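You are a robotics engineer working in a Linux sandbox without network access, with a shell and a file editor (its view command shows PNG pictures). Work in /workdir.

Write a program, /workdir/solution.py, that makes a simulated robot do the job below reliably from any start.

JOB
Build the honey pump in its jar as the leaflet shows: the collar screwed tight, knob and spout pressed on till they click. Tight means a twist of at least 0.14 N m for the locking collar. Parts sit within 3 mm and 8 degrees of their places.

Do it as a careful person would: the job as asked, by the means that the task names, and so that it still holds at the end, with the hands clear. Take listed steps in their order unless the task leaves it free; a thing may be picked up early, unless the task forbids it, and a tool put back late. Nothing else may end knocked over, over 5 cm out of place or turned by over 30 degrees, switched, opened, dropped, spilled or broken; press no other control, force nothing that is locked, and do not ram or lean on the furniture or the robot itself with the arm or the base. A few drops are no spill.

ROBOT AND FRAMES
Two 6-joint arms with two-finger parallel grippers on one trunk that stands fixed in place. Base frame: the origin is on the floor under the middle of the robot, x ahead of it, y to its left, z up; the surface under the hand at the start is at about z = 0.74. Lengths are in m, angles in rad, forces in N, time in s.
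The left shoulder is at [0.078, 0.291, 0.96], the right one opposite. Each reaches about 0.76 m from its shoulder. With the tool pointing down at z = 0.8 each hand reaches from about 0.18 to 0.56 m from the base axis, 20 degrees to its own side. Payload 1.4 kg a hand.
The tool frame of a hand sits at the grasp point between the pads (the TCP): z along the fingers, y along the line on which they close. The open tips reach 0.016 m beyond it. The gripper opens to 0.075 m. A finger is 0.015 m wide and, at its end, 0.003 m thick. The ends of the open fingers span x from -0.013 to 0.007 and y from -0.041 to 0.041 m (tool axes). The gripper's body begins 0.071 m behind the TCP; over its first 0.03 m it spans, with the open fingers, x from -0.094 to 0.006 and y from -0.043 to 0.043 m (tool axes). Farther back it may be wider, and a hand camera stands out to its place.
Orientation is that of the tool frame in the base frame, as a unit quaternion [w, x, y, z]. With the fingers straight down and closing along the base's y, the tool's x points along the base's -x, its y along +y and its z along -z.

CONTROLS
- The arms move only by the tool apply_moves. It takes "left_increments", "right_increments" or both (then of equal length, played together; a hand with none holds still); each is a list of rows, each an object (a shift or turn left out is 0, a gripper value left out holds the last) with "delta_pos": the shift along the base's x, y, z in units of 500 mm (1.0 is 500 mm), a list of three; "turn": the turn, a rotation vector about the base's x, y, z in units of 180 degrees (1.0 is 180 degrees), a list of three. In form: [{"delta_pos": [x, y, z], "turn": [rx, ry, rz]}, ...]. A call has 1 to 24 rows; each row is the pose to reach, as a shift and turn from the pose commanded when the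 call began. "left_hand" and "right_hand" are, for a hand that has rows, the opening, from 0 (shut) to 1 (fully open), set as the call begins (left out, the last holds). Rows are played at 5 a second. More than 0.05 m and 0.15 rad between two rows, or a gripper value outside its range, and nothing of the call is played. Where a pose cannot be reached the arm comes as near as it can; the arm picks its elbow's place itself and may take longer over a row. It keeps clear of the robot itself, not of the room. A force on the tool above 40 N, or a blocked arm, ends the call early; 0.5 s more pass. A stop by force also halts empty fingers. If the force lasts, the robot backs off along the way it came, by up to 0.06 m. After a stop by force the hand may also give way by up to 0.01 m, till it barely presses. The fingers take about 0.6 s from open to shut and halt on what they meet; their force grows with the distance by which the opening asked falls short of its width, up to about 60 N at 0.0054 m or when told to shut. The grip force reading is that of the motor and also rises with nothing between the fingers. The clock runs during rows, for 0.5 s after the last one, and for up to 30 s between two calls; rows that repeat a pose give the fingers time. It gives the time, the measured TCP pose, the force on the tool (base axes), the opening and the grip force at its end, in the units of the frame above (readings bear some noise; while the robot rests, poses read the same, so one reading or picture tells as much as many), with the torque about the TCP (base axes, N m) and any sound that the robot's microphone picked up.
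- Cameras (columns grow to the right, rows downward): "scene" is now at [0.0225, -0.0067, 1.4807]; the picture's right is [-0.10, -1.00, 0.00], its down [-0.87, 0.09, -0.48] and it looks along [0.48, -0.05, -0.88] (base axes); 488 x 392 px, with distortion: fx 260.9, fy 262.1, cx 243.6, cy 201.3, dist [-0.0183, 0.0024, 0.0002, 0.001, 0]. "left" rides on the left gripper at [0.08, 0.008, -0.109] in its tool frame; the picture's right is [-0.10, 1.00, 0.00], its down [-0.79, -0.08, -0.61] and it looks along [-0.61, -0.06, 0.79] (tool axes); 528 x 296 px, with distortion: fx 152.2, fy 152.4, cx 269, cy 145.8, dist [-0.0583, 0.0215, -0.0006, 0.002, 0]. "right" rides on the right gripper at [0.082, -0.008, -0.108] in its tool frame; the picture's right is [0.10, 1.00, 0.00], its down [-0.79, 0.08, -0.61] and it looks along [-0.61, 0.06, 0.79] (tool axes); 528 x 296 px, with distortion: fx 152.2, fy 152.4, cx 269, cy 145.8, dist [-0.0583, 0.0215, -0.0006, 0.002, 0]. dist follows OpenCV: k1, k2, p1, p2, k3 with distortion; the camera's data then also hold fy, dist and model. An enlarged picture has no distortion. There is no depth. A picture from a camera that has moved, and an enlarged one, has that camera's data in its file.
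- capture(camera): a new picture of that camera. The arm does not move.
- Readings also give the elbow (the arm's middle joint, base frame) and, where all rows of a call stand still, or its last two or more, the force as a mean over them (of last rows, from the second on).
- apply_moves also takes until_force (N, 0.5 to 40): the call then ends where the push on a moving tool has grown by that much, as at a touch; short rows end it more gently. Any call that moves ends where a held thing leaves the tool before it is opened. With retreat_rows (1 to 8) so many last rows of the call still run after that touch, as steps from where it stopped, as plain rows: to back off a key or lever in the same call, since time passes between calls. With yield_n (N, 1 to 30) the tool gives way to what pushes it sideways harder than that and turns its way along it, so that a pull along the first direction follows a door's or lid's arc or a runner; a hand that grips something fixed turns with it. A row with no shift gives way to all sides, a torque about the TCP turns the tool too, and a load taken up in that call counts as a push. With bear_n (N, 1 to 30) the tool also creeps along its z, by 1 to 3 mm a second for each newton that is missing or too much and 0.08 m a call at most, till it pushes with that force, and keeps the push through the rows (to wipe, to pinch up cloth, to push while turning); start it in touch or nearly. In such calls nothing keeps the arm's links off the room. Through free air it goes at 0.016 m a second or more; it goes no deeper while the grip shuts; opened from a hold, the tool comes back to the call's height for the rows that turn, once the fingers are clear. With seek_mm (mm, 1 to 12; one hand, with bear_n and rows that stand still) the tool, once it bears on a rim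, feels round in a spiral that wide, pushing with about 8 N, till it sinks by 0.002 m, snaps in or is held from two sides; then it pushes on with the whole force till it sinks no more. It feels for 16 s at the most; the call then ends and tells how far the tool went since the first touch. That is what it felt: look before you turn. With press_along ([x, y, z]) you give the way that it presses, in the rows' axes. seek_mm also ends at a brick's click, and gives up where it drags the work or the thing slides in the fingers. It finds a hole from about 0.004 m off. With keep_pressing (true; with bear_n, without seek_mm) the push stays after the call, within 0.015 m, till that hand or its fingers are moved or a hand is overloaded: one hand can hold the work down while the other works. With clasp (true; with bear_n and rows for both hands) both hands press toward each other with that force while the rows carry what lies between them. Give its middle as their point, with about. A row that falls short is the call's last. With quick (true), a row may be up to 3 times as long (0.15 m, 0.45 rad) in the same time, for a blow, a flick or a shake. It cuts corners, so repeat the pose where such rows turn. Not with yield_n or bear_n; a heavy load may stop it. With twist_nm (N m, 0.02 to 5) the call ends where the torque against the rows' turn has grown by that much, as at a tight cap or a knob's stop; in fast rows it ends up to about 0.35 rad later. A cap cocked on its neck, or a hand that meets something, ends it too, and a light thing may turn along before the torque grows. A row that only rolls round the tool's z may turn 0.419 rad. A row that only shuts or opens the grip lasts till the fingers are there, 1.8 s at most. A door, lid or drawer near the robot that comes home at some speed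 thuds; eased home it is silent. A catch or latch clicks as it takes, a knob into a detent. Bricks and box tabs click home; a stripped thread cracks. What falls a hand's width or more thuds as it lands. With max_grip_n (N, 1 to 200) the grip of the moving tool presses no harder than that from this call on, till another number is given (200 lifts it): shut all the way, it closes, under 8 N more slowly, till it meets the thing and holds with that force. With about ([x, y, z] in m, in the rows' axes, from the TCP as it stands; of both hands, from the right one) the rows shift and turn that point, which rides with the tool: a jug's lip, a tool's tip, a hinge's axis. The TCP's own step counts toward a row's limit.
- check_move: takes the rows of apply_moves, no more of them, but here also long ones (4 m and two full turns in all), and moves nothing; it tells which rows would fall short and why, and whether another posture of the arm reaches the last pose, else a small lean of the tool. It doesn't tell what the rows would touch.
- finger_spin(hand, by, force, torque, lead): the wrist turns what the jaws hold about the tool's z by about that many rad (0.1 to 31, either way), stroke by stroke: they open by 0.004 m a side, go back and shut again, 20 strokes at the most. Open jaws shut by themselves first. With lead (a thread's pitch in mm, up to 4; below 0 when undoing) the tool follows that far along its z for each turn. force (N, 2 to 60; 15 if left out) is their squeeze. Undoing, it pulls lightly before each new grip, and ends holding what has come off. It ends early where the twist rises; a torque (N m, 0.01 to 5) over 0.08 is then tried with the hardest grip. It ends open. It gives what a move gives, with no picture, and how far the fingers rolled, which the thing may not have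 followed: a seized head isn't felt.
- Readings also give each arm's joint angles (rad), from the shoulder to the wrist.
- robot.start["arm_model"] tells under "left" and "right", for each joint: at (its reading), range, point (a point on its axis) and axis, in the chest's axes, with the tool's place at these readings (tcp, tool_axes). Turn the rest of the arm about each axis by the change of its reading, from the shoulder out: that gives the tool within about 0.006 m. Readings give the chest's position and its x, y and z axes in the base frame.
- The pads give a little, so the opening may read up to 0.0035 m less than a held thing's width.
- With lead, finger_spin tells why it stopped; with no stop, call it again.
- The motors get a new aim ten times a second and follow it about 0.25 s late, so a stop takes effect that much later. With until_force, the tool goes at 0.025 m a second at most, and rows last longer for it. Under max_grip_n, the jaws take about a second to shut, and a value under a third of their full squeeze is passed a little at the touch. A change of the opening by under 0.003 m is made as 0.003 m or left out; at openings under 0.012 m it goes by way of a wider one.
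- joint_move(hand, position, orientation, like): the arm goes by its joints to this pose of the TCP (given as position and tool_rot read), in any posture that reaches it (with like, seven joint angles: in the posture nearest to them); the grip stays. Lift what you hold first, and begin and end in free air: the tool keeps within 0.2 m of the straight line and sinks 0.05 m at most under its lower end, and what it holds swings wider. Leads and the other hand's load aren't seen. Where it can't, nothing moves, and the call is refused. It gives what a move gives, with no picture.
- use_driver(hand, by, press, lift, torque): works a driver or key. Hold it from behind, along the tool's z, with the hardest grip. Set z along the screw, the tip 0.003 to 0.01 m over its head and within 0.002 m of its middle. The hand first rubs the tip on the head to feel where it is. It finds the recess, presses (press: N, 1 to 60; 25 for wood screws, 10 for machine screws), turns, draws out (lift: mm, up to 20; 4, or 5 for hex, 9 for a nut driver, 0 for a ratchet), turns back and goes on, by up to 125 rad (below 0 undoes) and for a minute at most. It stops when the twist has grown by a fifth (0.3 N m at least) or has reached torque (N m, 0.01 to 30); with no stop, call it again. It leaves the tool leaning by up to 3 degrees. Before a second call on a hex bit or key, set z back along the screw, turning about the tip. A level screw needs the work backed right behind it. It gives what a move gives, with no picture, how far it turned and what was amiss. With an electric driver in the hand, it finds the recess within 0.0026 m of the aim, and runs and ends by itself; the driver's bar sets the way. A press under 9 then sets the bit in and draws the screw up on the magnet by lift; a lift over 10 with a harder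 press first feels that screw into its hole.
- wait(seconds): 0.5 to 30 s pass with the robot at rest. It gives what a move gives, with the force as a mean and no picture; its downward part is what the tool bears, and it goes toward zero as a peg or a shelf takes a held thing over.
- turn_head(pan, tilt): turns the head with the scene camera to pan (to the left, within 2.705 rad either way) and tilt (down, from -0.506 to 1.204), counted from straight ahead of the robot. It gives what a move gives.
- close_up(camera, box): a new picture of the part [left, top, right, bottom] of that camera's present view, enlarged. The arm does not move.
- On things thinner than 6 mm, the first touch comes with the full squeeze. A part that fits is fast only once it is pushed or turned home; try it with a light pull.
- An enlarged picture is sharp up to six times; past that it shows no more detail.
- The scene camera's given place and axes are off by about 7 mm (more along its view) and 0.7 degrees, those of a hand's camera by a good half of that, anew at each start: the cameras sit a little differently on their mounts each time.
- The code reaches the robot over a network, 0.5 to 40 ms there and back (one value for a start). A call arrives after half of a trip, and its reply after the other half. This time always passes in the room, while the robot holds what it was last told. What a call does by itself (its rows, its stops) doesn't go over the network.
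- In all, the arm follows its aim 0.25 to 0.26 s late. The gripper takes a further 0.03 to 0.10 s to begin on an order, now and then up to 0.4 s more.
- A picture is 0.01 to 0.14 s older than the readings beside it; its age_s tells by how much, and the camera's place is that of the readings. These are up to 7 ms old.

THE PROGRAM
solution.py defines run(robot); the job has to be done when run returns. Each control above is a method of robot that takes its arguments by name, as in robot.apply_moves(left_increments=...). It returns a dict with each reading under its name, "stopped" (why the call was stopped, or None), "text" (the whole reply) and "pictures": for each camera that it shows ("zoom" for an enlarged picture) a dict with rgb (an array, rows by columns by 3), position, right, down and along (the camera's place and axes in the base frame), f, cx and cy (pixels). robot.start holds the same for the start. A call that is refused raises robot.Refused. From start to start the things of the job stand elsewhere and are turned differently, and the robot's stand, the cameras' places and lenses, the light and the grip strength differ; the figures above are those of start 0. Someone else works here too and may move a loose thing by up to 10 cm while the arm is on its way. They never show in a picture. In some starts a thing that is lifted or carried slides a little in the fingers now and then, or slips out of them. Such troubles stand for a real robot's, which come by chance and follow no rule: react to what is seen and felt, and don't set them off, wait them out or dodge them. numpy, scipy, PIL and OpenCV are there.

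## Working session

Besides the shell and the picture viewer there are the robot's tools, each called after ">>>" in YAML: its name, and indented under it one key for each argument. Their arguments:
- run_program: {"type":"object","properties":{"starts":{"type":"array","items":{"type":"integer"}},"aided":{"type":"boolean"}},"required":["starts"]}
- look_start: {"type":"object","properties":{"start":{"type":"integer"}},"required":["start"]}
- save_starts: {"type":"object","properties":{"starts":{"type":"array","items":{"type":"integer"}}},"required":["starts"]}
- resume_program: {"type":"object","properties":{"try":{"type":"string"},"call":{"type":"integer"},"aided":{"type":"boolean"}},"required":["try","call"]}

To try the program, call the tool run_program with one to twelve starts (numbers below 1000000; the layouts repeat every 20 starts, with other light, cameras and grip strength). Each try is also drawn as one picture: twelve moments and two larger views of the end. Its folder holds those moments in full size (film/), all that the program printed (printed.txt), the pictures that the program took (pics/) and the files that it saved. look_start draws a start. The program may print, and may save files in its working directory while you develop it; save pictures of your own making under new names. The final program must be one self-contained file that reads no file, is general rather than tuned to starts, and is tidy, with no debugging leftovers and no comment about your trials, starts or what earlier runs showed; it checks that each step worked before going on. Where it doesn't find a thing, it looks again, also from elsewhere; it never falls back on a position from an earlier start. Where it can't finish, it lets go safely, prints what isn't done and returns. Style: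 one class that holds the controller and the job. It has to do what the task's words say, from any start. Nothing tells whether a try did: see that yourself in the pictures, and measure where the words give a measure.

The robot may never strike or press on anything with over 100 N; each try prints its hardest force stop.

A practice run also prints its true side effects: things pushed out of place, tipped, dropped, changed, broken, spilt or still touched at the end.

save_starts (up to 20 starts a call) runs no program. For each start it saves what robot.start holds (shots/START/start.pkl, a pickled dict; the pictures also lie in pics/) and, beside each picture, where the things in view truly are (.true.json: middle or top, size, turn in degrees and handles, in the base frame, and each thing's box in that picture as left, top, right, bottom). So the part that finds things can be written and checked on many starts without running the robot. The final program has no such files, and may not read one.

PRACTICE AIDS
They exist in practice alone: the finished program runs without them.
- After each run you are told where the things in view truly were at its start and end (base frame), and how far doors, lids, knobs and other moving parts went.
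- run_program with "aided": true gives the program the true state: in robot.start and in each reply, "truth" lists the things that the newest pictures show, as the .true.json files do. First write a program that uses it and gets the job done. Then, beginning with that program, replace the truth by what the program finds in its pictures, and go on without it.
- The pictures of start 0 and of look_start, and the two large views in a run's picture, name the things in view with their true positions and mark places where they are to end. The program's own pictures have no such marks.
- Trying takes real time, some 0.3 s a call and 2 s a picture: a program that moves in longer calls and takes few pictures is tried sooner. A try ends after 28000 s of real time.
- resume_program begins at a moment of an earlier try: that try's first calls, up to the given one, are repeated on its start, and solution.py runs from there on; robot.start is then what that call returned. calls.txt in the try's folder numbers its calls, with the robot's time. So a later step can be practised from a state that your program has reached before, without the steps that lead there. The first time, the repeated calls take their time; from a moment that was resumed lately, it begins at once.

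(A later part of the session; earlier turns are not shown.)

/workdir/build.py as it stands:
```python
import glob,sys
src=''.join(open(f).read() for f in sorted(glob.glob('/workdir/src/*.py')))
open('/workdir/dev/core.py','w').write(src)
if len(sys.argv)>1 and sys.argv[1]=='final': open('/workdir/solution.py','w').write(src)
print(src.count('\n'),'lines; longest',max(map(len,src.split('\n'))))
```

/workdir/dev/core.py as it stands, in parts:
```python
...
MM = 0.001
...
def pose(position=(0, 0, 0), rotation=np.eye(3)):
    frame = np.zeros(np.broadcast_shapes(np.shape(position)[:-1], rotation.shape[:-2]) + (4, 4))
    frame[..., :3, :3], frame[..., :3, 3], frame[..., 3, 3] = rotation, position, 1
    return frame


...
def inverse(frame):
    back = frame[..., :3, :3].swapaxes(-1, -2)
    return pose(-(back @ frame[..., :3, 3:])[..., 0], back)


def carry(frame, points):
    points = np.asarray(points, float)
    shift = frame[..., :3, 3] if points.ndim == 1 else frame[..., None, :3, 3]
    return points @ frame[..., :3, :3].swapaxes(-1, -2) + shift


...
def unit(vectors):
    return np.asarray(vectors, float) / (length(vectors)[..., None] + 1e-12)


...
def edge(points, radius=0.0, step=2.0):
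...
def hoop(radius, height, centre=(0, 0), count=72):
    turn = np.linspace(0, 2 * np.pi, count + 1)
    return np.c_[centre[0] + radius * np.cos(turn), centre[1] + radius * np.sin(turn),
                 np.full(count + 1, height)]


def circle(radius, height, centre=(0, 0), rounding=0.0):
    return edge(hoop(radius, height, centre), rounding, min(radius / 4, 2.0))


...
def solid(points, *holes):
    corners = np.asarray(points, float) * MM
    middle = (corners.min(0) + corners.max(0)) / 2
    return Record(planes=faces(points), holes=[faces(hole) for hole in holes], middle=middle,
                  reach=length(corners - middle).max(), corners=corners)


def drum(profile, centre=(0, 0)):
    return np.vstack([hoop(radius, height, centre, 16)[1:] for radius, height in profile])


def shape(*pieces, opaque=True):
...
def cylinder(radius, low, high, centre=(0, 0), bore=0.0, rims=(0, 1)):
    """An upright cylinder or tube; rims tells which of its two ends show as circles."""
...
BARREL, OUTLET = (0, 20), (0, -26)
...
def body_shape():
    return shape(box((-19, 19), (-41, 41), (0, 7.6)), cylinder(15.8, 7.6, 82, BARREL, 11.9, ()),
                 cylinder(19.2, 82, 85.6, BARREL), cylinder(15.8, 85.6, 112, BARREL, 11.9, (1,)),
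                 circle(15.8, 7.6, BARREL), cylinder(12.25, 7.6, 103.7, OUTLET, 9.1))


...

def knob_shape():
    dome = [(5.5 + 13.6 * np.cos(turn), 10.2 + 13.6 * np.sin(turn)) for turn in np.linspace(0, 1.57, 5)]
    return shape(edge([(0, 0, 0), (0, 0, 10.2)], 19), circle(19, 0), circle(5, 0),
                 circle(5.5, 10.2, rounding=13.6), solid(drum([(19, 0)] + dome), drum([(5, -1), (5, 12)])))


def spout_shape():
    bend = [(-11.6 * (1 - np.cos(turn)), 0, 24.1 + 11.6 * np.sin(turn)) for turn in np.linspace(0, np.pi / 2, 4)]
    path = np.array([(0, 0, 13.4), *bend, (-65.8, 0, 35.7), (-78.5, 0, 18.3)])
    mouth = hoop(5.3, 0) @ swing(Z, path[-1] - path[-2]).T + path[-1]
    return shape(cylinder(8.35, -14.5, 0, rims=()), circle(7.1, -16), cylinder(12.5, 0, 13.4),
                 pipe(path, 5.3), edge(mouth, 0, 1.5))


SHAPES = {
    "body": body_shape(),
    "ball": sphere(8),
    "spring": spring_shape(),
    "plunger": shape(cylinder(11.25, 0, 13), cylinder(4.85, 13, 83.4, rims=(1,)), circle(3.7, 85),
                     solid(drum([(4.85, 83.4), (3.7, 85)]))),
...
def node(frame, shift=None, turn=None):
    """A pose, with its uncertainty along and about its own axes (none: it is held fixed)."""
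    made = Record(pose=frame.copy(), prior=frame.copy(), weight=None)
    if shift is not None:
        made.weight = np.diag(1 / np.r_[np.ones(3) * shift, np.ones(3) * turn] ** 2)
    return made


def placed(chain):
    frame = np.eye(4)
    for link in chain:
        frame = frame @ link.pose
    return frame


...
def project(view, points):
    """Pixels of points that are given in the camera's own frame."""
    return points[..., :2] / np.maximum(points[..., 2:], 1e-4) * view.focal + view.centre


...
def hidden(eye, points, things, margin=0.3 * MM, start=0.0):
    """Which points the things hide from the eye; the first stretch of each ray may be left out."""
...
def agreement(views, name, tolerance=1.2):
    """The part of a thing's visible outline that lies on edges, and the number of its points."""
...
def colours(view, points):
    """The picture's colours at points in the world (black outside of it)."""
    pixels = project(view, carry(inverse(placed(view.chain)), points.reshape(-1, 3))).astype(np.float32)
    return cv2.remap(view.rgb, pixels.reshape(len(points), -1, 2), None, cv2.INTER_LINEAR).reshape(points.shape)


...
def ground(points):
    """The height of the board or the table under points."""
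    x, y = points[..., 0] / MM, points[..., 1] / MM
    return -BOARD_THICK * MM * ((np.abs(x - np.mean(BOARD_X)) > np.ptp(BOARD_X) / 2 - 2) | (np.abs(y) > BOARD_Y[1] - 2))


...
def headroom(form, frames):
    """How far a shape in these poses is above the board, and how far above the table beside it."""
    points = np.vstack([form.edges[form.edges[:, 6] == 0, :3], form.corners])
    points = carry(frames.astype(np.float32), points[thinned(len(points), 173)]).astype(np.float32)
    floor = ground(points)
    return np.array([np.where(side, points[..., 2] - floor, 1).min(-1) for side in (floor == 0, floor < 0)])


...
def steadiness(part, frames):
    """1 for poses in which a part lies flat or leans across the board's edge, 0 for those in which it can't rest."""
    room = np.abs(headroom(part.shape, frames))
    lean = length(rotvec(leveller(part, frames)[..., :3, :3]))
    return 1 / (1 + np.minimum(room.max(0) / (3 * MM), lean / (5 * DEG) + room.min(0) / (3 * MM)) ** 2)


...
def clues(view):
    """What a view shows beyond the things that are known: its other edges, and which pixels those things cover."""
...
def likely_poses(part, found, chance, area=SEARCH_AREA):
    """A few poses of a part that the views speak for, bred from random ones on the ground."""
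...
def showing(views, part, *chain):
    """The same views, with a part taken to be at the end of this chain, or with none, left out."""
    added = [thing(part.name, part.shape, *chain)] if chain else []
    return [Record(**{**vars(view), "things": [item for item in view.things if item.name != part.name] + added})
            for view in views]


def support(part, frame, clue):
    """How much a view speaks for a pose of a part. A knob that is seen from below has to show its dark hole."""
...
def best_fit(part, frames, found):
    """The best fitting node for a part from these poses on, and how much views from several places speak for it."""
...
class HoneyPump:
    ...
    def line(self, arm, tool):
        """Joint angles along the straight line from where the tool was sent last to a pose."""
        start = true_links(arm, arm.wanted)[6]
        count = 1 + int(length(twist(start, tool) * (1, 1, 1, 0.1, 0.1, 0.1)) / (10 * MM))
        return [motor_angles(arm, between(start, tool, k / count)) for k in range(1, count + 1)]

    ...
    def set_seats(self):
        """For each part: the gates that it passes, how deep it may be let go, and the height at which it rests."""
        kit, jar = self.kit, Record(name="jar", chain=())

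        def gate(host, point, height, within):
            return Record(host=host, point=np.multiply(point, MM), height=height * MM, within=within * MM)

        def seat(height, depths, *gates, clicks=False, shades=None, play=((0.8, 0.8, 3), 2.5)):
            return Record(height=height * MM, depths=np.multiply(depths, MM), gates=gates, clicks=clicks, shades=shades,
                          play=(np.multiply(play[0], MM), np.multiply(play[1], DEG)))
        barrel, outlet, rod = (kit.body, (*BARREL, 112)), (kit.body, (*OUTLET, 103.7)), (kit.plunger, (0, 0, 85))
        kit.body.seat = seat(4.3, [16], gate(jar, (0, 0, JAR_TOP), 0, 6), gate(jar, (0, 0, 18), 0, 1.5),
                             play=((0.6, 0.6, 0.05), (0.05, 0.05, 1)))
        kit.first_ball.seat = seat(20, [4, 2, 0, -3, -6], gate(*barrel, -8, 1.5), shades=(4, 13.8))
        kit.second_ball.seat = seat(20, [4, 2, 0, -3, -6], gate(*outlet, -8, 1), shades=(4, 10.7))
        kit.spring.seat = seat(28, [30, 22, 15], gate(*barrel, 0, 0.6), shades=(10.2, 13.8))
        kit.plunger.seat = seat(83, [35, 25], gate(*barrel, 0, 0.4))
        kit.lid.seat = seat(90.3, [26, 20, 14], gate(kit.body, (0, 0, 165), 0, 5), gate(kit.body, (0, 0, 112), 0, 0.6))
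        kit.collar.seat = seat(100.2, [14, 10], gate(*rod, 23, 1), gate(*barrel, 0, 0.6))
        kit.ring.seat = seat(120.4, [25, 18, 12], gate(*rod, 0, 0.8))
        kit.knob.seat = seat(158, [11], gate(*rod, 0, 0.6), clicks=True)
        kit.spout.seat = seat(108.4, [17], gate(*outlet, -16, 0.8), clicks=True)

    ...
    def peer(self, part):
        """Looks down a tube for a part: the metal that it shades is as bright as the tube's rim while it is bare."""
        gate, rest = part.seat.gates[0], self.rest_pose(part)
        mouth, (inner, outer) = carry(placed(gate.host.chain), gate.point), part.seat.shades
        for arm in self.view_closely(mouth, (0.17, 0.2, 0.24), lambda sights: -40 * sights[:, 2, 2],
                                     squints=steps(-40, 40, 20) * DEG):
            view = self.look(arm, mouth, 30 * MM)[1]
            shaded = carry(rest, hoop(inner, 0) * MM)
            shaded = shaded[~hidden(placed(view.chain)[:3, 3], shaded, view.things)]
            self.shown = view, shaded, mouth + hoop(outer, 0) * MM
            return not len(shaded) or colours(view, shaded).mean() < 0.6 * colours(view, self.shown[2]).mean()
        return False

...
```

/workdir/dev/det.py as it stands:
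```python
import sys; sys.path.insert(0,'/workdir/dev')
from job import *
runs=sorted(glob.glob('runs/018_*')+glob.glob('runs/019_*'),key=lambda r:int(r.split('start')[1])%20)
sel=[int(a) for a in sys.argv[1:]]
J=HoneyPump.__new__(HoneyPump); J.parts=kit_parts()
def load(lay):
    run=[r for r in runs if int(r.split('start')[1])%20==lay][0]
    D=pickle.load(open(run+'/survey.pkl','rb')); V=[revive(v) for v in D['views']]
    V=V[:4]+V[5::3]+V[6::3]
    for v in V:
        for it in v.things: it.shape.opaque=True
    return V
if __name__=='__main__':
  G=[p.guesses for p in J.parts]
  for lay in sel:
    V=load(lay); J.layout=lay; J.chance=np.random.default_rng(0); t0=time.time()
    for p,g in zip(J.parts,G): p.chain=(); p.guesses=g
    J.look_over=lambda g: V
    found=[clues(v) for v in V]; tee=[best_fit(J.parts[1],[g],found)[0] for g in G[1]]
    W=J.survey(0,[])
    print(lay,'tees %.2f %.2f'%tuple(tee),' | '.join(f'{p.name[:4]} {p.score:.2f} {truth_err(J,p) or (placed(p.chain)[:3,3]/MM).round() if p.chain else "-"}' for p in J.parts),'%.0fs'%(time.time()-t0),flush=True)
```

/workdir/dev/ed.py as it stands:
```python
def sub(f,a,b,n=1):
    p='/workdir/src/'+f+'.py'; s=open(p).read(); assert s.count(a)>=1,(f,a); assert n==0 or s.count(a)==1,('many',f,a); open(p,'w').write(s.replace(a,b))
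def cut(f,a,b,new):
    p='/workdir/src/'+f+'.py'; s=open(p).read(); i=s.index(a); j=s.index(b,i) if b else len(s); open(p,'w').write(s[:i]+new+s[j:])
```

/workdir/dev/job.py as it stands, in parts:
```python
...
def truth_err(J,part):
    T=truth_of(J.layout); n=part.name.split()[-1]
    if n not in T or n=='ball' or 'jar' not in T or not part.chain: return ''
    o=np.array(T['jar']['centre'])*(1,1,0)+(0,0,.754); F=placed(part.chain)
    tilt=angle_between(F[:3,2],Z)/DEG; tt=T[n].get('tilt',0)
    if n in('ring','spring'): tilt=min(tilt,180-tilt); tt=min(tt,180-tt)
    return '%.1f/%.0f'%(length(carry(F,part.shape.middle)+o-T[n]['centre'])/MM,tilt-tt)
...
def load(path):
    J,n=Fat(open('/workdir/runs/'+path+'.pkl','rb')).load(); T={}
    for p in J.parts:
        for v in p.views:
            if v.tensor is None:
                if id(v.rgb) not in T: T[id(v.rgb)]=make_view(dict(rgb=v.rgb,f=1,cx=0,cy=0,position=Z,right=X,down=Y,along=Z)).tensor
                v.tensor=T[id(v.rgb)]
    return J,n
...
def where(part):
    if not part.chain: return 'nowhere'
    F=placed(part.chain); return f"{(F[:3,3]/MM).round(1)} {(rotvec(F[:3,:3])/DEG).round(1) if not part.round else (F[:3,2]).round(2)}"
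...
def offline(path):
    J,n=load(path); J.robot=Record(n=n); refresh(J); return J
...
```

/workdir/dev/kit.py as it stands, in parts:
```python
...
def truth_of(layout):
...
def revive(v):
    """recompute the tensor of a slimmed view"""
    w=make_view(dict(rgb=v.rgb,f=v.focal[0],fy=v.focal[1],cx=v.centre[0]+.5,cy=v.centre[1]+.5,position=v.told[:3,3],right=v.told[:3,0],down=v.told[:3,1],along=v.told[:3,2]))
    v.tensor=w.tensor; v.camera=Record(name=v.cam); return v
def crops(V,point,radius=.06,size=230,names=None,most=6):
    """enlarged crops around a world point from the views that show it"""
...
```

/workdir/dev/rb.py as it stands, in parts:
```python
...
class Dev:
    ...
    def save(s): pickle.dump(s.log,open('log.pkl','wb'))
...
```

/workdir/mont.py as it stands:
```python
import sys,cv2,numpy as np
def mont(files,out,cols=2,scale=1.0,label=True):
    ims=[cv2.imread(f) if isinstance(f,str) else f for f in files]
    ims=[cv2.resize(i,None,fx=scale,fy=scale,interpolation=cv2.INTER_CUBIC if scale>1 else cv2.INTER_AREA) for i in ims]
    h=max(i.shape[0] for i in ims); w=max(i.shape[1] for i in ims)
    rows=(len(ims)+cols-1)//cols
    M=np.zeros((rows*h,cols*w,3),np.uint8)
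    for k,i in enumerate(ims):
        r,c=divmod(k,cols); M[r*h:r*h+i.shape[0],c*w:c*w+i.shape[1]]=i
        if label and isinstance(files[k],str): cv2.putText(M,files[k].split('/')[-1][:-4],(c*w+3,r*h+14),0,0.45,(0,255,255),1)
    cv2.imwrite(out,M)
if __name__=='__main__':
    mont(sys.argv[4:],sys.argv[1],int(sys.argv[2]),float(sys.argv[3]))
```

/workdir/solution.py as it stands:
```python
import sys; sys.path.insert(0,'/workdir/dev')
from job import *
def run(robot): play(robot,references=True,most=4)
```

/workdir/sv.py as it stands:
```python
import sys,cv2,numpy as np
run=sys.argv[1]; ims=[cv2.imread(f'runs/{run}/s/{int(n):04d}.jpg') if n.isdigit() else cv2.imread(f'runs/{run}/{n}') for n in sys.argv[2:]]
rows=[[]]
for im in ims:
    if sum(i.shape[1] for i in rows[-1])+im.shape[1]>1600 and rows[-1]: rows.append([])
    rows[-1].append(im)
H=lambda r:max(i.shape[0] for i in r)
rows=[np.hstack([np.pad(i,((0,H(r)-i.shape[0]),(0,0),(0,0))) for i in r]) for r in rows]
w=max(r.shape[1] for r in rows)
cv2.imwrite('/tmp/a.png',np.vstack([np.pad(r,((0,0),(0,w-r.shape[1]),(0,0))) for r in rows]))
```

View /tmp/a.png

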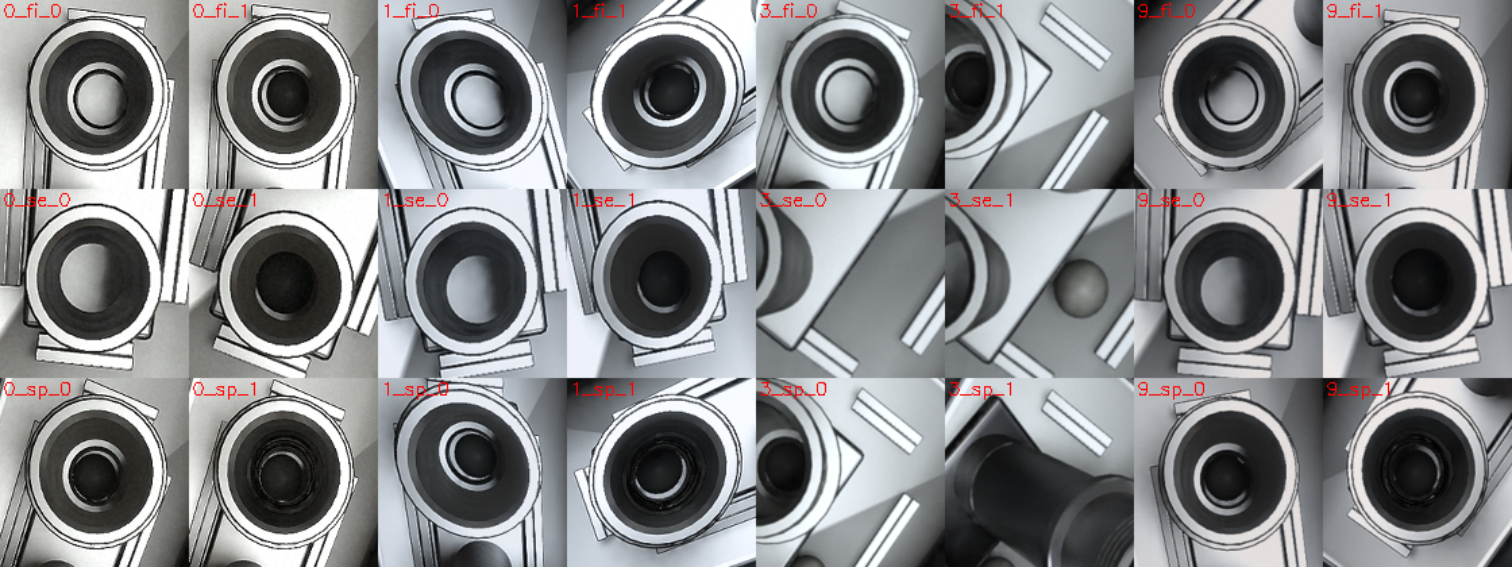

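```bash
cd /workdir && python3 - <<'E'
import sys; sys.path.insert(0,'dev')
from ed import *
sub('c_parts','cylinder(19.2, 82, 85.6, BARREL), cylinder','cylinder(19.2, 82, 85.6, BARREL, 11.9), cylinder')
E
python3 build.py; cat > /tmp/p.py <<'E'
import sys; sys.path.insert(0,'/workdir/dev')
from kit import *
fs=sorted(glob.glob('/workdir/runs/041_*/peer*.pk'),key=lambda f:(f.split('_')[-2],f[-4],f.split('/')[-2]))
for f in fs:
    v,a,b=pickle.load(open(f,'rb')); revive(v)
    body=[t for t in v.things if t.name=='body'][0]; body.shape=SHAPES['body']
    n=f.split('_')[-2]; xy={'fi':(0,20),'se':(0,-26),'sp':(0,20)}[n]; m=b.mean(0)
    out=[]
    for inner,z in ([(4,20),(2,20)] if n!='sp' else [(9.5,28),(10.2,28),(11,28)]):
        sh=m*(1,1,0)+hoop(inner,z)*MM; sh=sh[~hidden(placed(v.chain)[:3,3],sh,v.things)]
        A=colours(v,sh).mean(1) if len(sh) else np.zeros(1); B=colours(v,b).mean(1)
        out.append('n%d %.2f %.2f'%(len(sh),A.mean()/B.mean(),np.percentile(A,75)/B.mean()))
    print(f.split('start')[1][0],f[-7:-3],' | '.join(out),'agree %.2f %d'%agreement([v],'body'))
E
python3 /tmp/p.py
```

```text
1866 lines; longest 126
0 fi_0 n0 0.00 0.00 | n0 0.00 0.00 agree 0.52 327
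1 fi_0 n0 0.00 0.00 | n0 0.00 0.00 agree 0.63 345
3 fi_0 n0 0.00 0.00 | n0 0.00 0.00 agree 0.50 334
9 fi_0 n0 0.00 0.00 | n0 0.00 0.00 agree 0.57 363
0 fi_1 n0 0.00 0.00 | n0 0.00 0.00 agree 0.48 324
1 fi_1 n0 0.00 0.00 | n0 0.00 0.00 agree 0.59 369
3 fi_1 n0 0.00 0.00 | n0 0.00 0.00 agree 0.09 351
9 fi_1 n0 0.00 0.00 | n0 0.00 0.00 agree 0.50 329
0 se_0 n0 0.00 0.00 | n0 0.00 0.00 agree 0.37 189
1 se_0 n0 0.00 0.00 | n0 0.00 0.00 agree 0.66 197
3 se_0 n0 0.00 0.00 | n0 0.00 0.00 agree 0.05 243
9 se_0 n0 0.00 0.00 | n0 0.00 0.00 agree 0.56 197
0 se_1 n0 0.00 0.00 | n0 0.00 0.00 agree 0.53 199
1 se_1 n0 0.00 0.00 | n0 0.00 0.00 agree 0.41 200
3 se_1 n0 0.00 0.00 | n0 0.00 0.00 agree 0.05 258
9 se_1 n0 0.00 0.00 | n0 0.00 0.00 agree 0.45 192
0 sp_0 n0 0.00 0.00 | n0 0.00 0.00 | n0 0.00 0.00 agree 0.51 334
1 sp_0 n0 0.00 0.00 | n0 0.00 0.00 | n0 0.00 0.00 agree 0.40 366
3 sp_0 n0 0.00 0.00 | n0 0.00 0.00 | n0 0.00 0.00 agree 0.11 358
9 sp_0 n0 0.00 0.00 | n0 0.00 0.00 | n0 0.00 0.00 agree 0.53 326
0 sp_1 n0 0.00 0.00 | n0 0.00 0.00 | n0 0.00 0.00 agree 0.60 338
1 sp_1 n0 0.00 0.00 | n0 0.00 0.00 | n0 0.00 0.00 agree 0.57 427
3 sp_1 n0 0.00 0.00 | n0 0.00 0.00 | n0 0.00 0.00 agree 0.09 359
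9 sp_1 n0 0.00 0.00 | n0 0.00 0.00 | n0 0.00 0.00 agree 0.57 350
```

```bash
cd /workdir && sed -i 's/sh,v.things)\]/sh,v.things,start=.05)]/' /tmp/p.py && python3 /tmp/p.py
```

```text
0 fi_0 n73 1.16 1.31 | n73 1.22 1.27 agree 0.52 327
1 fi_0 n73 0.97 1.07 | n73 1.02 1.07 agree 0.63 345
3 fi_0 n73 0.95 1.09 | n73 1.00 1.06 agree 0.50 334
9 fi_0 n73 0.80 0.92 | n73 0.84 0.89 agree 0.57 363
0 fi_1 n73 0.16 0.17 | n73 0.20 0.21 agree 0.48 324
1 fi_1 n73 0.15 0.18 | n73 0.17 0.19 agree 0.59 369
3 fi_1 n73 1.27 1.34 | n73 1.10 1.31 agree 0.09 351
9 fi_1 n73 0.14 0.15 | n73 0.18 0.19 agree 0.50 329
0 se_0 n73 0.74 0.98 | n73 0.82 0.94 agree 0.37 189
1 se_0 n73 0.60 0.75 | n73 0.67 0.73 agree 0.66 197
3 se_0 n73 0.84 0.88 | n73 0.82 0.84 agree 0.05 243
9 se_0 n73 0.54 0.70 | n73 0.59 0.68 agree 0.56 197
0 se_1 n73 0.11 0.13 | n73 0.14 0.15 agree 0.53 199
1 se_1 n73 0.13 0.16 | n73 0.15 0.17 agree 0.41 200
3 se_1 n73 1.03 1.51 | n73 1.09 1.52 agree 0.05 258
9 se_1 n73 0.10 0.12 | n73 0.13 0.14 agree 0.45 192
0 sp_0 n73 0.17 0.19 | n73 0.86 1.36 | n73 0.86 1.27 agree 0.51 334
1 sp_0 n73 0.58 0.92 | n73 0.51 0.86 | n73 0.64 1.05 agree 0.40 366
3 sp_0 n73 1.22 1.40 | n73 1.20 1.39 | n73 1.24 1.38 agree 0.11 358
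9 sp_0 n73 0.47 0.79 | n73 0.67 1.16 | n73 0.77 1.15 agree 0.53 326
0 sp_1 n73 0.12 0.15 | n73 0.06 0.07 | n73 0.09 0.12 agree 0.60 338
1 sp_1 n73 0.12 0.16 | n73 0.06 0.08 | n73 0.08 0.10 agree 0.57 427
3 sp_1 n73 0.61 0.55 | n73 0.65 0.56 | n73 0.68 0.56 agree 0.09 359
9 sp_1 n73 0.12 0.13 | n73 0.08 0.13 | n73 0.07 0.09 agree 0.57 350
```

```bash
cd /workdir && python3 - <<'E'
import sys; sys.path.insert(0,'dev')
from ed import *
sub('l_job','''            shaded = shaded[~hidden(placed(view.chain)[:3, 3], shaded, view.things)]
            self.shown = view, shaded, mouth + hoop(outer, 0) * MM
            return not len(shaded) or colours(view, shaded).mean() < 0.6 * colours(view, self.shown[2]).mean()
''','''            shaded = shaded[~hidden(placed(view.chain)[:3, 3], shaded, view.things, start=50 * MM)]
            self.shown = view, shaded, mouth + hoop(outer, 0) * MM
            if len(shaded):
                return colours(view, shaded).mean() < 0.32 * colours(view, self.shown[2]).mean()
''')
sub('l_job','[4, 2, 0, -3, -6], gate(*barrel, -8, 1.5), shades=(4, 13.8)','[-4, -8], gate(*barrel, -8, 2.5), shades=(3, 13.8)')
sub('l_job','[4, 2, 0, -3, -6], gate(*outlet, -8, 1), shades=(4, 10.7)','[-4, -8], gate(*outlet, -8, 2), shades=(3, 10.7)')
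sub('l_job','shades=(10.2, 13.8)','shades=(10.6, 13.8)')
E
python3 build.py; cat > /tmp/k.py <<'E'
import sys; sys.path.insert(0,'/workdir/dev')
from job import *
out=[]
for st in ('041_start9/find_parts','041_start0/find_parts'):
    J=offline(st); p=J.kit.knob; T=truth_of(J.layout); o=np.array(T['jar']['centre'])*(1,1,0)+(0,0,.754)
    print(T['knob'], where(p), p.score, truth_err(J,p))
    V=showing(p.views,p); found=[clues(v) for v in V]
    mid=np.array(T['knob']['centre'])-o; F=pose(mid-p.shape.middle)
    print('truth',(F[:3,3]/MM).round(1),headroom(p.shape,F),steadiness(p,F),[round(float(support(p,F,c)),2) for c in found])
    G=placed(p.chain); print('fit',headroom(p.shape,G),steadiness(p,G),[round(float(support(p,G,c)),2) for c in found])
    s,l=best_fit(p,[F],found); print(s,(l.pose[:3,3]/MM).round(1),l.pose[:3,2])
    out.append(np.hstack(crops(showing(V,p,node(F)),mid,.04,most=6))); out.append(np.hstack(crops(showing(V,p,node(G)),mid,.04,most=6)))
cv2.imwrite('/tmp/a.png',np.vstack(out))
E
python3 /tmp/k.py
```

```text
1867 lines; longest 126
{'name': 'pump knob', 'centre': [0.645, -0.233, 0.752], 'size': [0.038, 0.038, 0.024], 'yaw': 101.0, 'tilt': 0, 'foot_top_z': [0.74, 0.763], 'box': [233, 159, 241, 165]} [134.2 -49.8  -7. ] [-0.68  0.23  0.7 ] 0.8107425125599272 5.2/46
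truth [130.  -48.  -13.9] [1.     0.0001] 0.998888548405574 [0.08, 0.0, 0.1, 0.1, 0.0, 0.15, -0.06, 0.34]
fit [ 1.     -0.0066] 0.00811807491527194 [0.45, 0.0, 0.57, 0.51, 0.0, 0.58, -0.03, 0.51]
0.4292468800225816 [130.1 -48.5 -14. ] [-0. -0.  1.]
{'name': 'pump knob', 'centre': [0.573, -0.069, 0.766], 'size': [0.038, 0.038, 0.024], 'yaw': 153.0, 'tilt': 0, 'foot_top_z': [0.754, 0.778], 'box': [228, 146, 237, 150]} [114.7 -35.3   9.4] [-0.96  0.15  0.22] 0.8761870801477617 4.8/78
truth [108.  -34.    0.1] [0.0001 0.0141] 0.9988885491495042 [-0.0, 0.0, 0.08, 0.08, 0.0, 0.46, 0.0, 0.19]
fit [-0.0064  0.0049] 0.1807458748835407 [0.12, 0.0, 0.51, 0.5, 0.0, 0.59, 0.0, 0.49]
0.5135854630581929 [108.1 -34.5   0. ] [-0. -0.  1.]
```

View /tmp/a.png

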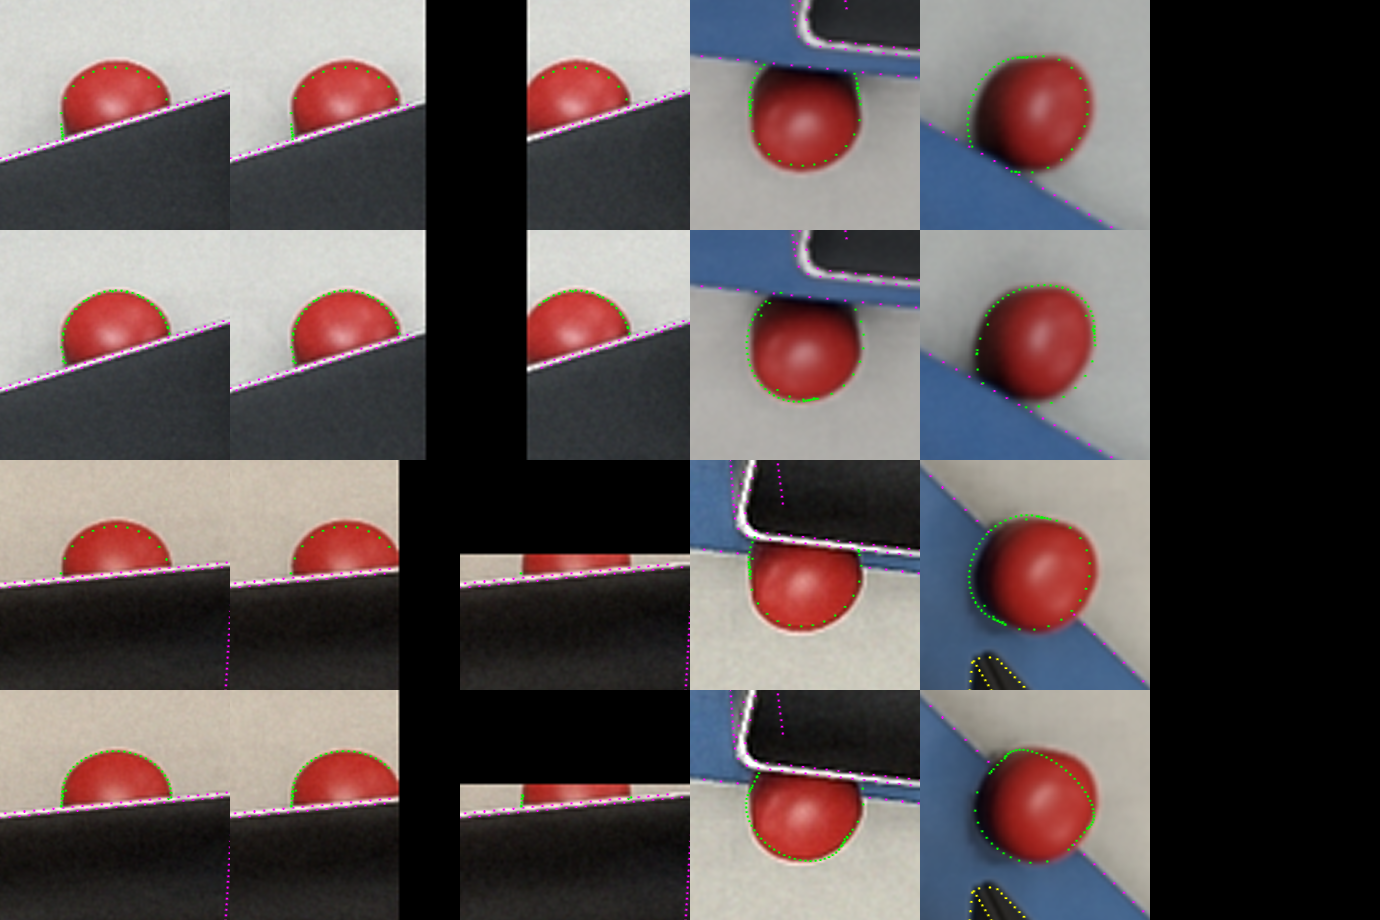

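```bash
cd /workdir && cat > /tmp/k.py <<'E'
import sys; sys.path.insert(0,'/workdir/dev')
from det import *
R=[]
for lay in range(20):
    try: V=load(lay)
    except IndexError: continue
    T=truth_of(lay)
    if 'knob' not in T: continue
    k=T['knob']; print(lay,k['tilt'],k['size'],k['foot_top_z'],k['centre'])
    if k['tilt']>1: continue
    o=np.array(T['jar']['centre'])*(1,1,0)+(0,0,.754); mid=np.array(k['centre'])-o; base=mid.copy(); base[2]=ground(mid)
    for v in V:
        C=placed(v.chain); p=carry(inverse(C),mid); c=project(v,p); sc=v.focal[0]*MM/p[2]
        if p[2]<0 or (c<30*sc).any() or (c>v.size-30*sc).any() or sc<.9: continue
        rgb=v.rgb.astype(np.float32); red=rgb[...,0]-rgb[...,1]
        for a in np.linspace(0,2*np.pi,36,endpoint=False):
            d=np.array([np.cos(a),np.sin(a)]); rr=np.arange(8,30,.1)*sc; px=(c+rr[:,None]*d).astype(np.float32)
            g=cv2.remap(rgb[...,1],px[None],None,cv2.INTER_LINEAR)[0]; r=cv2.remap(red,px[None],None,cv2.INTER_LINEAR)[0]
            if r[0]<40 or r[-1]>25 or g[-1]<60: continue
            j=np.argmax(np.gradient(g)); 
            if r[max(j-20,0)]<40: continue
            ray=C[:3,:3]@np.r_[(px[j]-v.centre)/v.focal,1]
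            R.append((lay,*(C[:3,3]-base),*unit(ray)))
np.save('/tmp/rays.npy',R)
E
python3 /tmp/k.py; cat > /tmp/k2.py <<'E'
import numpy as np,cv2
R=np.load('/tmp/rays.npy'); print(len(R))
im=np.zeros((700,700),np.float32)
for r in R:
    t=np.linspace(.1,1,4000)[:,None]; p=(r[1:4]+t*r[4:7])*1000; q=np.c_[np.hypot(p[:,0],p[:,1]),p[:,2]]; q=q[(q[:,0]<32)&(q[:,1]<32)&(q[:,1]>-3)]
    m=np.zeros_like(im); cv2.polylines(m,[np.int32(np.c_[q[:,0]*20,640-q[:,1]*20])],False,1); im+=m
im=np.uint8(np.clip(im/im.max()*400,0,255)); im=cv2.cvtColor(im,cv2.COLOR_GRAY2BGR)
for k in range(0,33,5): cv2.line(im,(k*20,0),(k*20,700),(90,60,0)); cv2.line(im,(0,640-k*20),(700,640-k*20),(90,60,0))
for a in np.linspace(0,1.57,20): cv2.circle(im,(int(20*(5.5+13.6*np.cos(a))),int(640-20*(10.2+13.6*np.sin(a)))),2,(0,255,0),-1)
cv2.imwrite('/tmp/a.png',im)
E
python3 /tmp/k2.py
```

```text
0 0 [0.038, 0.038, 0.024] [0.754, 0.778] [0.573, -0.069, 0.766]
1 41 [0.038, 0.038, 0.024] [0.736, 0.786] [0.385, -0.04, 0.761]
2 39 [0.038, 0.038, 0.024] [0.736, 0.785] [0.385, 0.033, 0.761]
3 0 [0.038, 0.038, 0.024] [0.754, 0.777] [0.367, -0.341, 0.766]
4 0 [0.038, 0.038, 0.024] [0.754, 0.777] [0.371, -0.097, 0.766]
5 0 [0.038, 0.038, 0.024] [0.754, 0.777] [0.407, 0.131, 0.766]
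6 0 [0.038, 0.038, 0.024] [0.754, 0.777] [0.376, -0.022, 0.766]
7 0 [0.038, 0.038, 0.024] [0.754, 0.778] [0.574, -0.073, 0.766]
8 32 [0.038, 0.038, 0.024] [0.737, 0.782] [0.588, -0.146, 0.76]
9 0 [0.038, 0.038, 0.024] [0.74, 0.763] [0.645, -0.233, 0.752]
10 0 [0.038, 0.038, 0.024] [0.754, 0.777] [0.545, -0.263, 0.766]
11 29 [0.038, 0.038, 0.024] [0.737, 0.782] [0.28, -0.134, 0.759]
12 0 [0.038, 0.038, 0.024] [0.754, 0.777] [0.497, -0.289, 0.766]
13 27 [0.038, 0.038, 0.024] [0.736, 0.782] [0.329, -0.128, 0.759]
14 180 [0.038, 0.038, 0.024] [0.74, 0.763] [0.438, -0.252, 0.752]
15 0 [0.038, 0.038, 0.024] [0.754, 0.777] [0.494, -0.145, 0.766]
16 0 [0.038, 0.038, 0.024] [0.754, 0.777] [0.434, -0.249, 0.766]
17 0 [0.038, 0.038, 0.024] [0.754, 0.777] [0.472, -0.036, 0.766]
18 31 [0.038, 0.038, 0.024] [0.737, 0.783] [0.638, -0.233, 0.76]
19 38 [0.038, 0.038, 0.024] [0.739, 0.781] [0.286, -0.254, 0.76]
539
```

View /tmp/a.png

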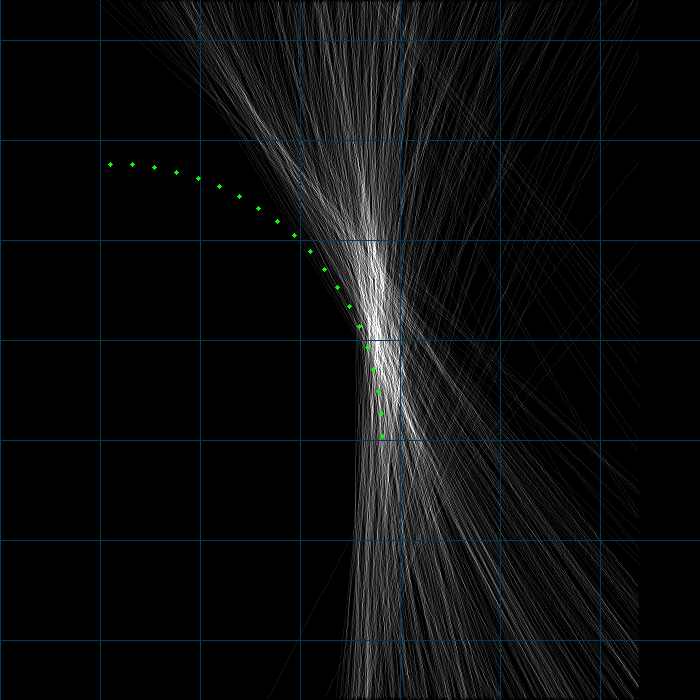

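```bash
cd /workdir && ./lg 041_start0 583 669 | head -40; ls runs/041_start0/pics | sed -n '1,3p'; ls runs/041_start0/pics | grep png | tail -60 | tr '\n' ' '
```

```text
[583] watch ring 0.73 [0.5 21.2 119.9] [-0.03 -0.03 1.] [0.67 0.8 0.73]
[583] DONE install_ring t=0
[587] confirm knob right 0.38 0.3/0 [-1.3 -9.6 4.2 -70.1 21.3 15.6]
[587] plan knob right [3.08 1.88] w 38.0 tilt 45 head 91 at [108.2 -34.1 0.] [-0. 0. 1.] 0s
[591] confirm knob right 0.52 2.0/9 [-1.3 0.4 2.2 2.5 8.4 -0.1]
[598] line_up 5 [-0.5 -2.3 -0.5] -> [0.3 -0.7 0.1]
[600] grasp 38.0 -> 36.6 55N
[604] measure knob slip [-1.3 -0.4 1.3 -0.1 8.8 0.1] at [107.9 -34.4 35.7] [0.4 0.6] agree [0.63 0.71]
[604] put knob right tilt 54 head 60 11.0 cost 0.5
[611] measure knob slip [-0.9 0.3 1.7 -0.4 0.3 0.6] at [-0.1 20.2 189.9] [1.3 0.3] agree [0.67 0.64 0.79] host [0.9 20.3 83.8] [-0.02 -0. 1.]
[620] line_up 8 [-2.4 -1. -4.2] -> [0.6 -0.3 -0.2]
[625] measure knob slip [0.3 -0.5 -0.4 -0.3 -0.3 0.4] at [0.6 18.9 173.8] [0.1 -0.5] agree [0.6 0.64 0.71] host [0.5 20.8 83.5] [-0.01 -0. 1.]
[633] line_up 8 [1. -1.4 0.3] -> [-1.3 0.9 0.5]
[638] measure knob slip [-0.1 0.3 0.1 0.4 0.1 -0.6] at [-1.4 21.2 174.3] [-0.4 0.3] agree [0.64 0.68 0.7] host [-0.1 20.8 83.6] [-0. -0. 1.]
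[646] line_up 8 [-1.1 0.9 0.7] -> [0.6 -0.1 0.8]
[651] measure knob slip [-0.2 0. 0.3 -0.3 0. 0.5] at [0. 20.8 174.4] [0.3 -0.5] agree [0.67 0.66 0.7] host [-0.3 21. 83.3] [0.01 -0.01 1.]
[656] line_up 5 [-0.1 0.8 1.1] -> [0. 0.1 -1.1]
[658] in, offset [1.4 0.8 -8.6] helpers 1
[659] glide 8 [1. 1.7 3.1] F [-0.4, -0.9, 10.0] [0.05, 0.05, 0.0]
[660] glide 12 [0.6 2.3 2.4] F [-1.2, -1.6, 13.6] [0.08, 0.01, 0.01]
[661] !! ['heard: snap'] 
[661] glide 16 [0.2 3.3 3.2] F [-2.3, -2.4, 19.4] [0.1, 0.01, 0.03]
[669] watch knob 0.75 [0.8 20.6 158.7] [-0. 0. 1.] [0.74 0.79 0.7]
[669] DONE install_knob t=0
000_left.json
000_left.png
000_right.json
734_right.png 735_zoom.png 736_zoom.png 740_right.png 741_zoom.png 742_left.png 743_zoom.png 744_zoom.png 749_right.png 750_zoom.png 751_left.png 752_zoom.png 753_zoom.png 755_right.png 756_zoom.png 757_left.png 758_zoom.png 759_zoom.png 772_right.png 773_zoom.png 774_left.png 775_zoom.png 776_zoom.png 783_right.png 784_zoom.png 785_zoom.png 787_right.png 788_zoom.png 789_zoom.png 792_right.png 793_zoom.png 794_zoom.png 804_right.png 805_zoom.png 806_zoom.png 809_right.png 810_zoom.png 811_left.png 812_zoom.png 813_zoom.png 821_right.png 822_zoom.png 823_left.png 824_zoom.png 825_zoom.png 830_right.png 831_zoom.png 832_left.png 833_zoom.png 834_zoom.png 839_right.png 840_zoom.png 841_left.png 842_zoom.png 843_zoom.png 853_right.png 854_zoom.png 855_left.png 856_zoom.png 857_zoom.png 
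```

```bash
cd /workdir && python3 sv.py 041_start0 604 611 669
```

```text
(no output)
```

View /tmp/a.png

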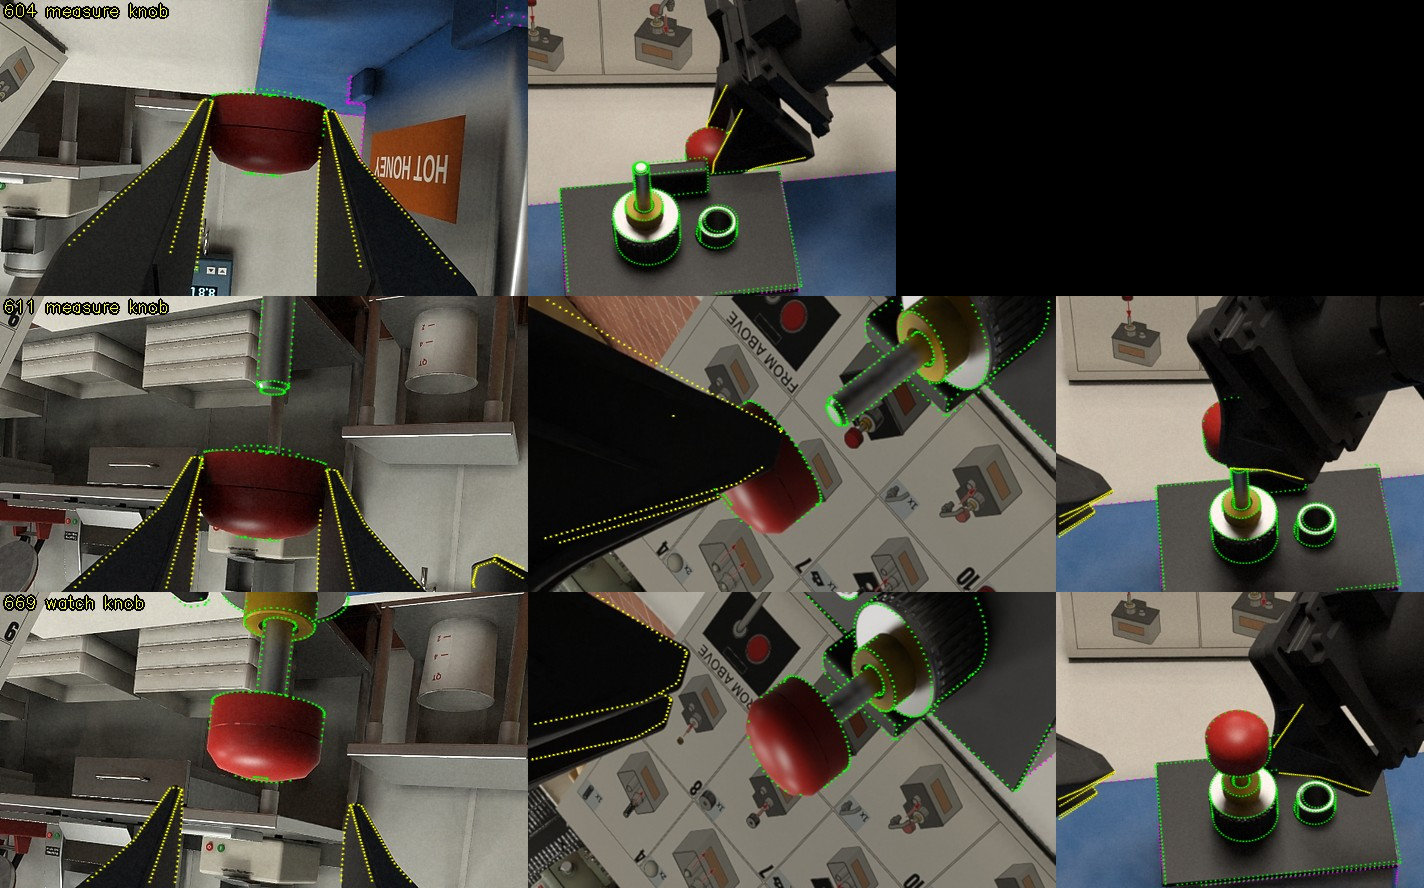

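```bash
cd /workdir && python3 - <<'E'
import sys; sys.path.insert(0,'dev')
from ed import *
cut('c_parts','def knob_shape','def spout_shape','''def knob_shape():
    dome = [(11.2 + 7.7 * np.cos(turn), 15.2 + 7.7 * np.sin(turn)) for turn in np.linspace(0, 1.57, 4)]
    return shape(edge([(0, 0, 0), (0, 0, 15.2)], 18.9), circle(18.9, 0), circle(5, 0),
                 circle(11.2, 15.2, rounding=7.7), solid(drum([(18.9, 0)] + dome), drum([(5, -1), (5, 12)])))


''')
E
python3 build.py; cat > /tmp/k.py <<'E'
import sys; sys.path.insert(0,'/workdir/dev')
from det import *
import job
p=J.parts[8]
def test(V,lay,tag):
    J.layout=lay; out=[]
    found=[clues(v) for v in showing(V,p)]
    for seed in range(3):
        s,l=best_fit(p,likely_poses(p,found,np.random.default_rng(seed)),found); p.chain=(l,)
        out.append('%.2f %s'%(s,truth_err(J,p)))
    print(tag,lay,out,flush=True)
for st in ('041_start9/find_parts','041_start0/find_parts','041_start1/find_parts','041_start3/find_parts'):
    K=offline(st); test(K.kit.knob.views,K.layout,'st')
for lay in range(20):
    try: V=load(lay)
    except IndexError: continue
    test(V,lay,'')
E
time python3 /tmp/k.py
```

```text
1867 lines; longest 126
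st 9 ['0.91 0.7/0', '0.95 0.7/0', '0.88 0.7/0']
st 0 ['1.06 0.7/0', '1.06 0.7/0', '1.01 0.7/0']
st 1 ['1.09 2.3/-9', '1.11 2.1/-9', '1.10 2.3/-9']
st 3 ['1.08 2.0/0', '1.08 2.0/0', '1.09 1.9/0']
 0 ['0.49 0.6/0', '0.52 0.6/0', '0.51 0.6/0']
 1 ['0.26 2.7/-12', '0.28 2.1/-16', '0.29 2.4/-11']
 2 ['0.28 1.8/-0', '0.27 3.1/0', '0.24 2.7/-0']
 3 ['1.85 1.3/0', '1.83 1.3/0', '1.77 1.2/0']
 4 ['0.44 1.2/0', '0.44 1.3/0', '0.45 1.3/0']
 5 ['1.44 0.8/0', '1.43 0.8/0', '1.44 0.8/0']
 6 ['0.43 1.2/0', '0.44 1.2/0', '0.44 1.1/0']
 7 ['0.53 2.6/9', '0.53 2.6/9', '0.53 2.6/9']
 8 ['0.73 2.2/4', '0.75 3.6/74', '0.72 3.8/73']
 9 ['0.42 2.6/44', '0.44 2.6/44', '0.40 1.6/9']
 10 ['2.13 0.7/0', '2.12 0.7/0', '2.13 0.7/0']
 11 ['0.75 2.0/-3', '0.72 2.0/-3', '0.73 2.0/-3']
 12 ['1.79 1.1/0', '1.77 1.1/0', '1.80 1.1/0']
 13 ['1.05 1.7/-0', '1.04 1.7/-0', '0.93 1.6/-1']
 14 ['1.90 1.8/-0', '1.91 1.8/-0', '1.93 1.8/-0']
 15 ['1.94 0.8/0', '1.98 0.8/0', '1.94 0.8/0']
 16 ['1.67 0.8/0', '1.69 0.8/0', '1.67 0.8/0']
 17 ['0.47 462.1/90', '0.41 462.0/90', '0.34 461.8/90']
 18 ['1.14 5.7/-31', '1.17 5.8/-31', '1.17 5.9/-31']
 19 ['1.14 0.9/4', '1.18 1.0/4', '1.12 1.0/4']
real	2m14.653s
user	3m41.125s
sys	0m0.992s
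```

```bash
cd /workdir && cat > /tmp/k.py <<'E'
import sys; sys.path.insert(0,'/workdir/dev')
from det import *
p=J.parts[8]; out=[]
for lay in (17,18,8):
    V=load(lay); J.layout=lay; T=truth_of(lay); o=np.array(T['jar']['centre'])*(1,1,0)+(0,0,.754); mid=np.array(T['knob']['centre'])-o
    found=[clues(v) for v in showing(V,p)]
    fr=likely_poses(p,found,np.random.default_rng(1))
    for f in fr:
        s,l=best_fit(p,[f],found); p.chain=(l,); print(lay,'%.2f'%s,truth_err(J,p),(f[:3,3]/MM).round(),f[:3,2].round(2),'->',l.pose[:3,2].round(2),steadiness(p,l.pose),headroom(p.shape,l.pose))
    s,l=best_fit(p,fr,found)
    out.append(np.hstack(crops(showing(V,p,l),mid,.04,most=4)+crops(showing(V,p,l),l.pose[:3,3],.04,most=2)))
cv2.imwrite('/tmp/a.png',np.vstack(out))
E
time python3 /tmp/k.py
```

```text
17 0.35 7.7/82 [-143.   46.   19.] [-0.27  0.96 -0.  ] -> [-0.25  0.96  0.14] 0.09045188279974183 [-0.0047  1.    ]
17 0.41 462.0/90 [ 231. -228.    5.] [0.37 0.93 0.  ] -> [0.33 0.94 0.  ] 0.9999999994670492 [1. 0.]
17 0.37 462.1/90 [ 230. -227.    5.] [0.41 0.91 0.  ] -> [0.34 0.94 0.  ] 0.999999999467108 [1. 0.]
17 0.30 8.0/82 [-143.   46.   19.] [-0.18  0.98  0.  ] -> [-0.21  0.97  0.13] 0.10023402916815245 [-0.0044  1.    ]
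18 1.11 0.6/4 [ 119. -148.   -6.] [ 0.45 -0.02  0.89] -> [0.58 0.01 0.82] 0.47609240673048314 [ 0.0031 -0.0002]
18 1.04 5.7/-31 [ 126. -151.   -5.] [-0.41  0.17  0.9 ] -> [-0. -0.  1.] 0.9999999994747335 [0.    0.014]
18 1.06 2.5/-5 [ 126. -151.   -5.] [-0.42  0.2   0.89] -> [-0.41  0.15  0.9 ] 0.9790829507124129 [-0.0004 -0.0002]
18 1.17 5.8/-31 [ 120. -148.    0.] [-0.  0.  1.] -> [0. 0. 1.] 0.9999999994747069 [0.    0.014]
8 0.68 4.1/71 [130. -12.   9.] [-0.93  0.19 -0.32] -> [-0.96  0.16 -0.23] 0.7693067090225915 [-0.001  -0.0016]
8 0.45 2.1/-17 [127. -10.  14.] [-0.57 -0.01 -0.82] -> [0.24 0.08 0.97] 0.2601666010017893 [-0.0051  0.0022]
8 0.45 2.1/-17 [127. -11.  13.] [-0.61 -0.03 -0.79] -> [0.25 0.08 0.97] 0.2613380994530651 [-0.005   0.0021]
8 0.75 3.6/74 [130. -13.   9.] [-0.91  0.24 -0.35] -> [-0.95  0.16 -0.27] 0.8368197360288164 [-0.0002 -0.0013]
real	0m11.221s
user	0m16.339s
sys	0m0.302s
```

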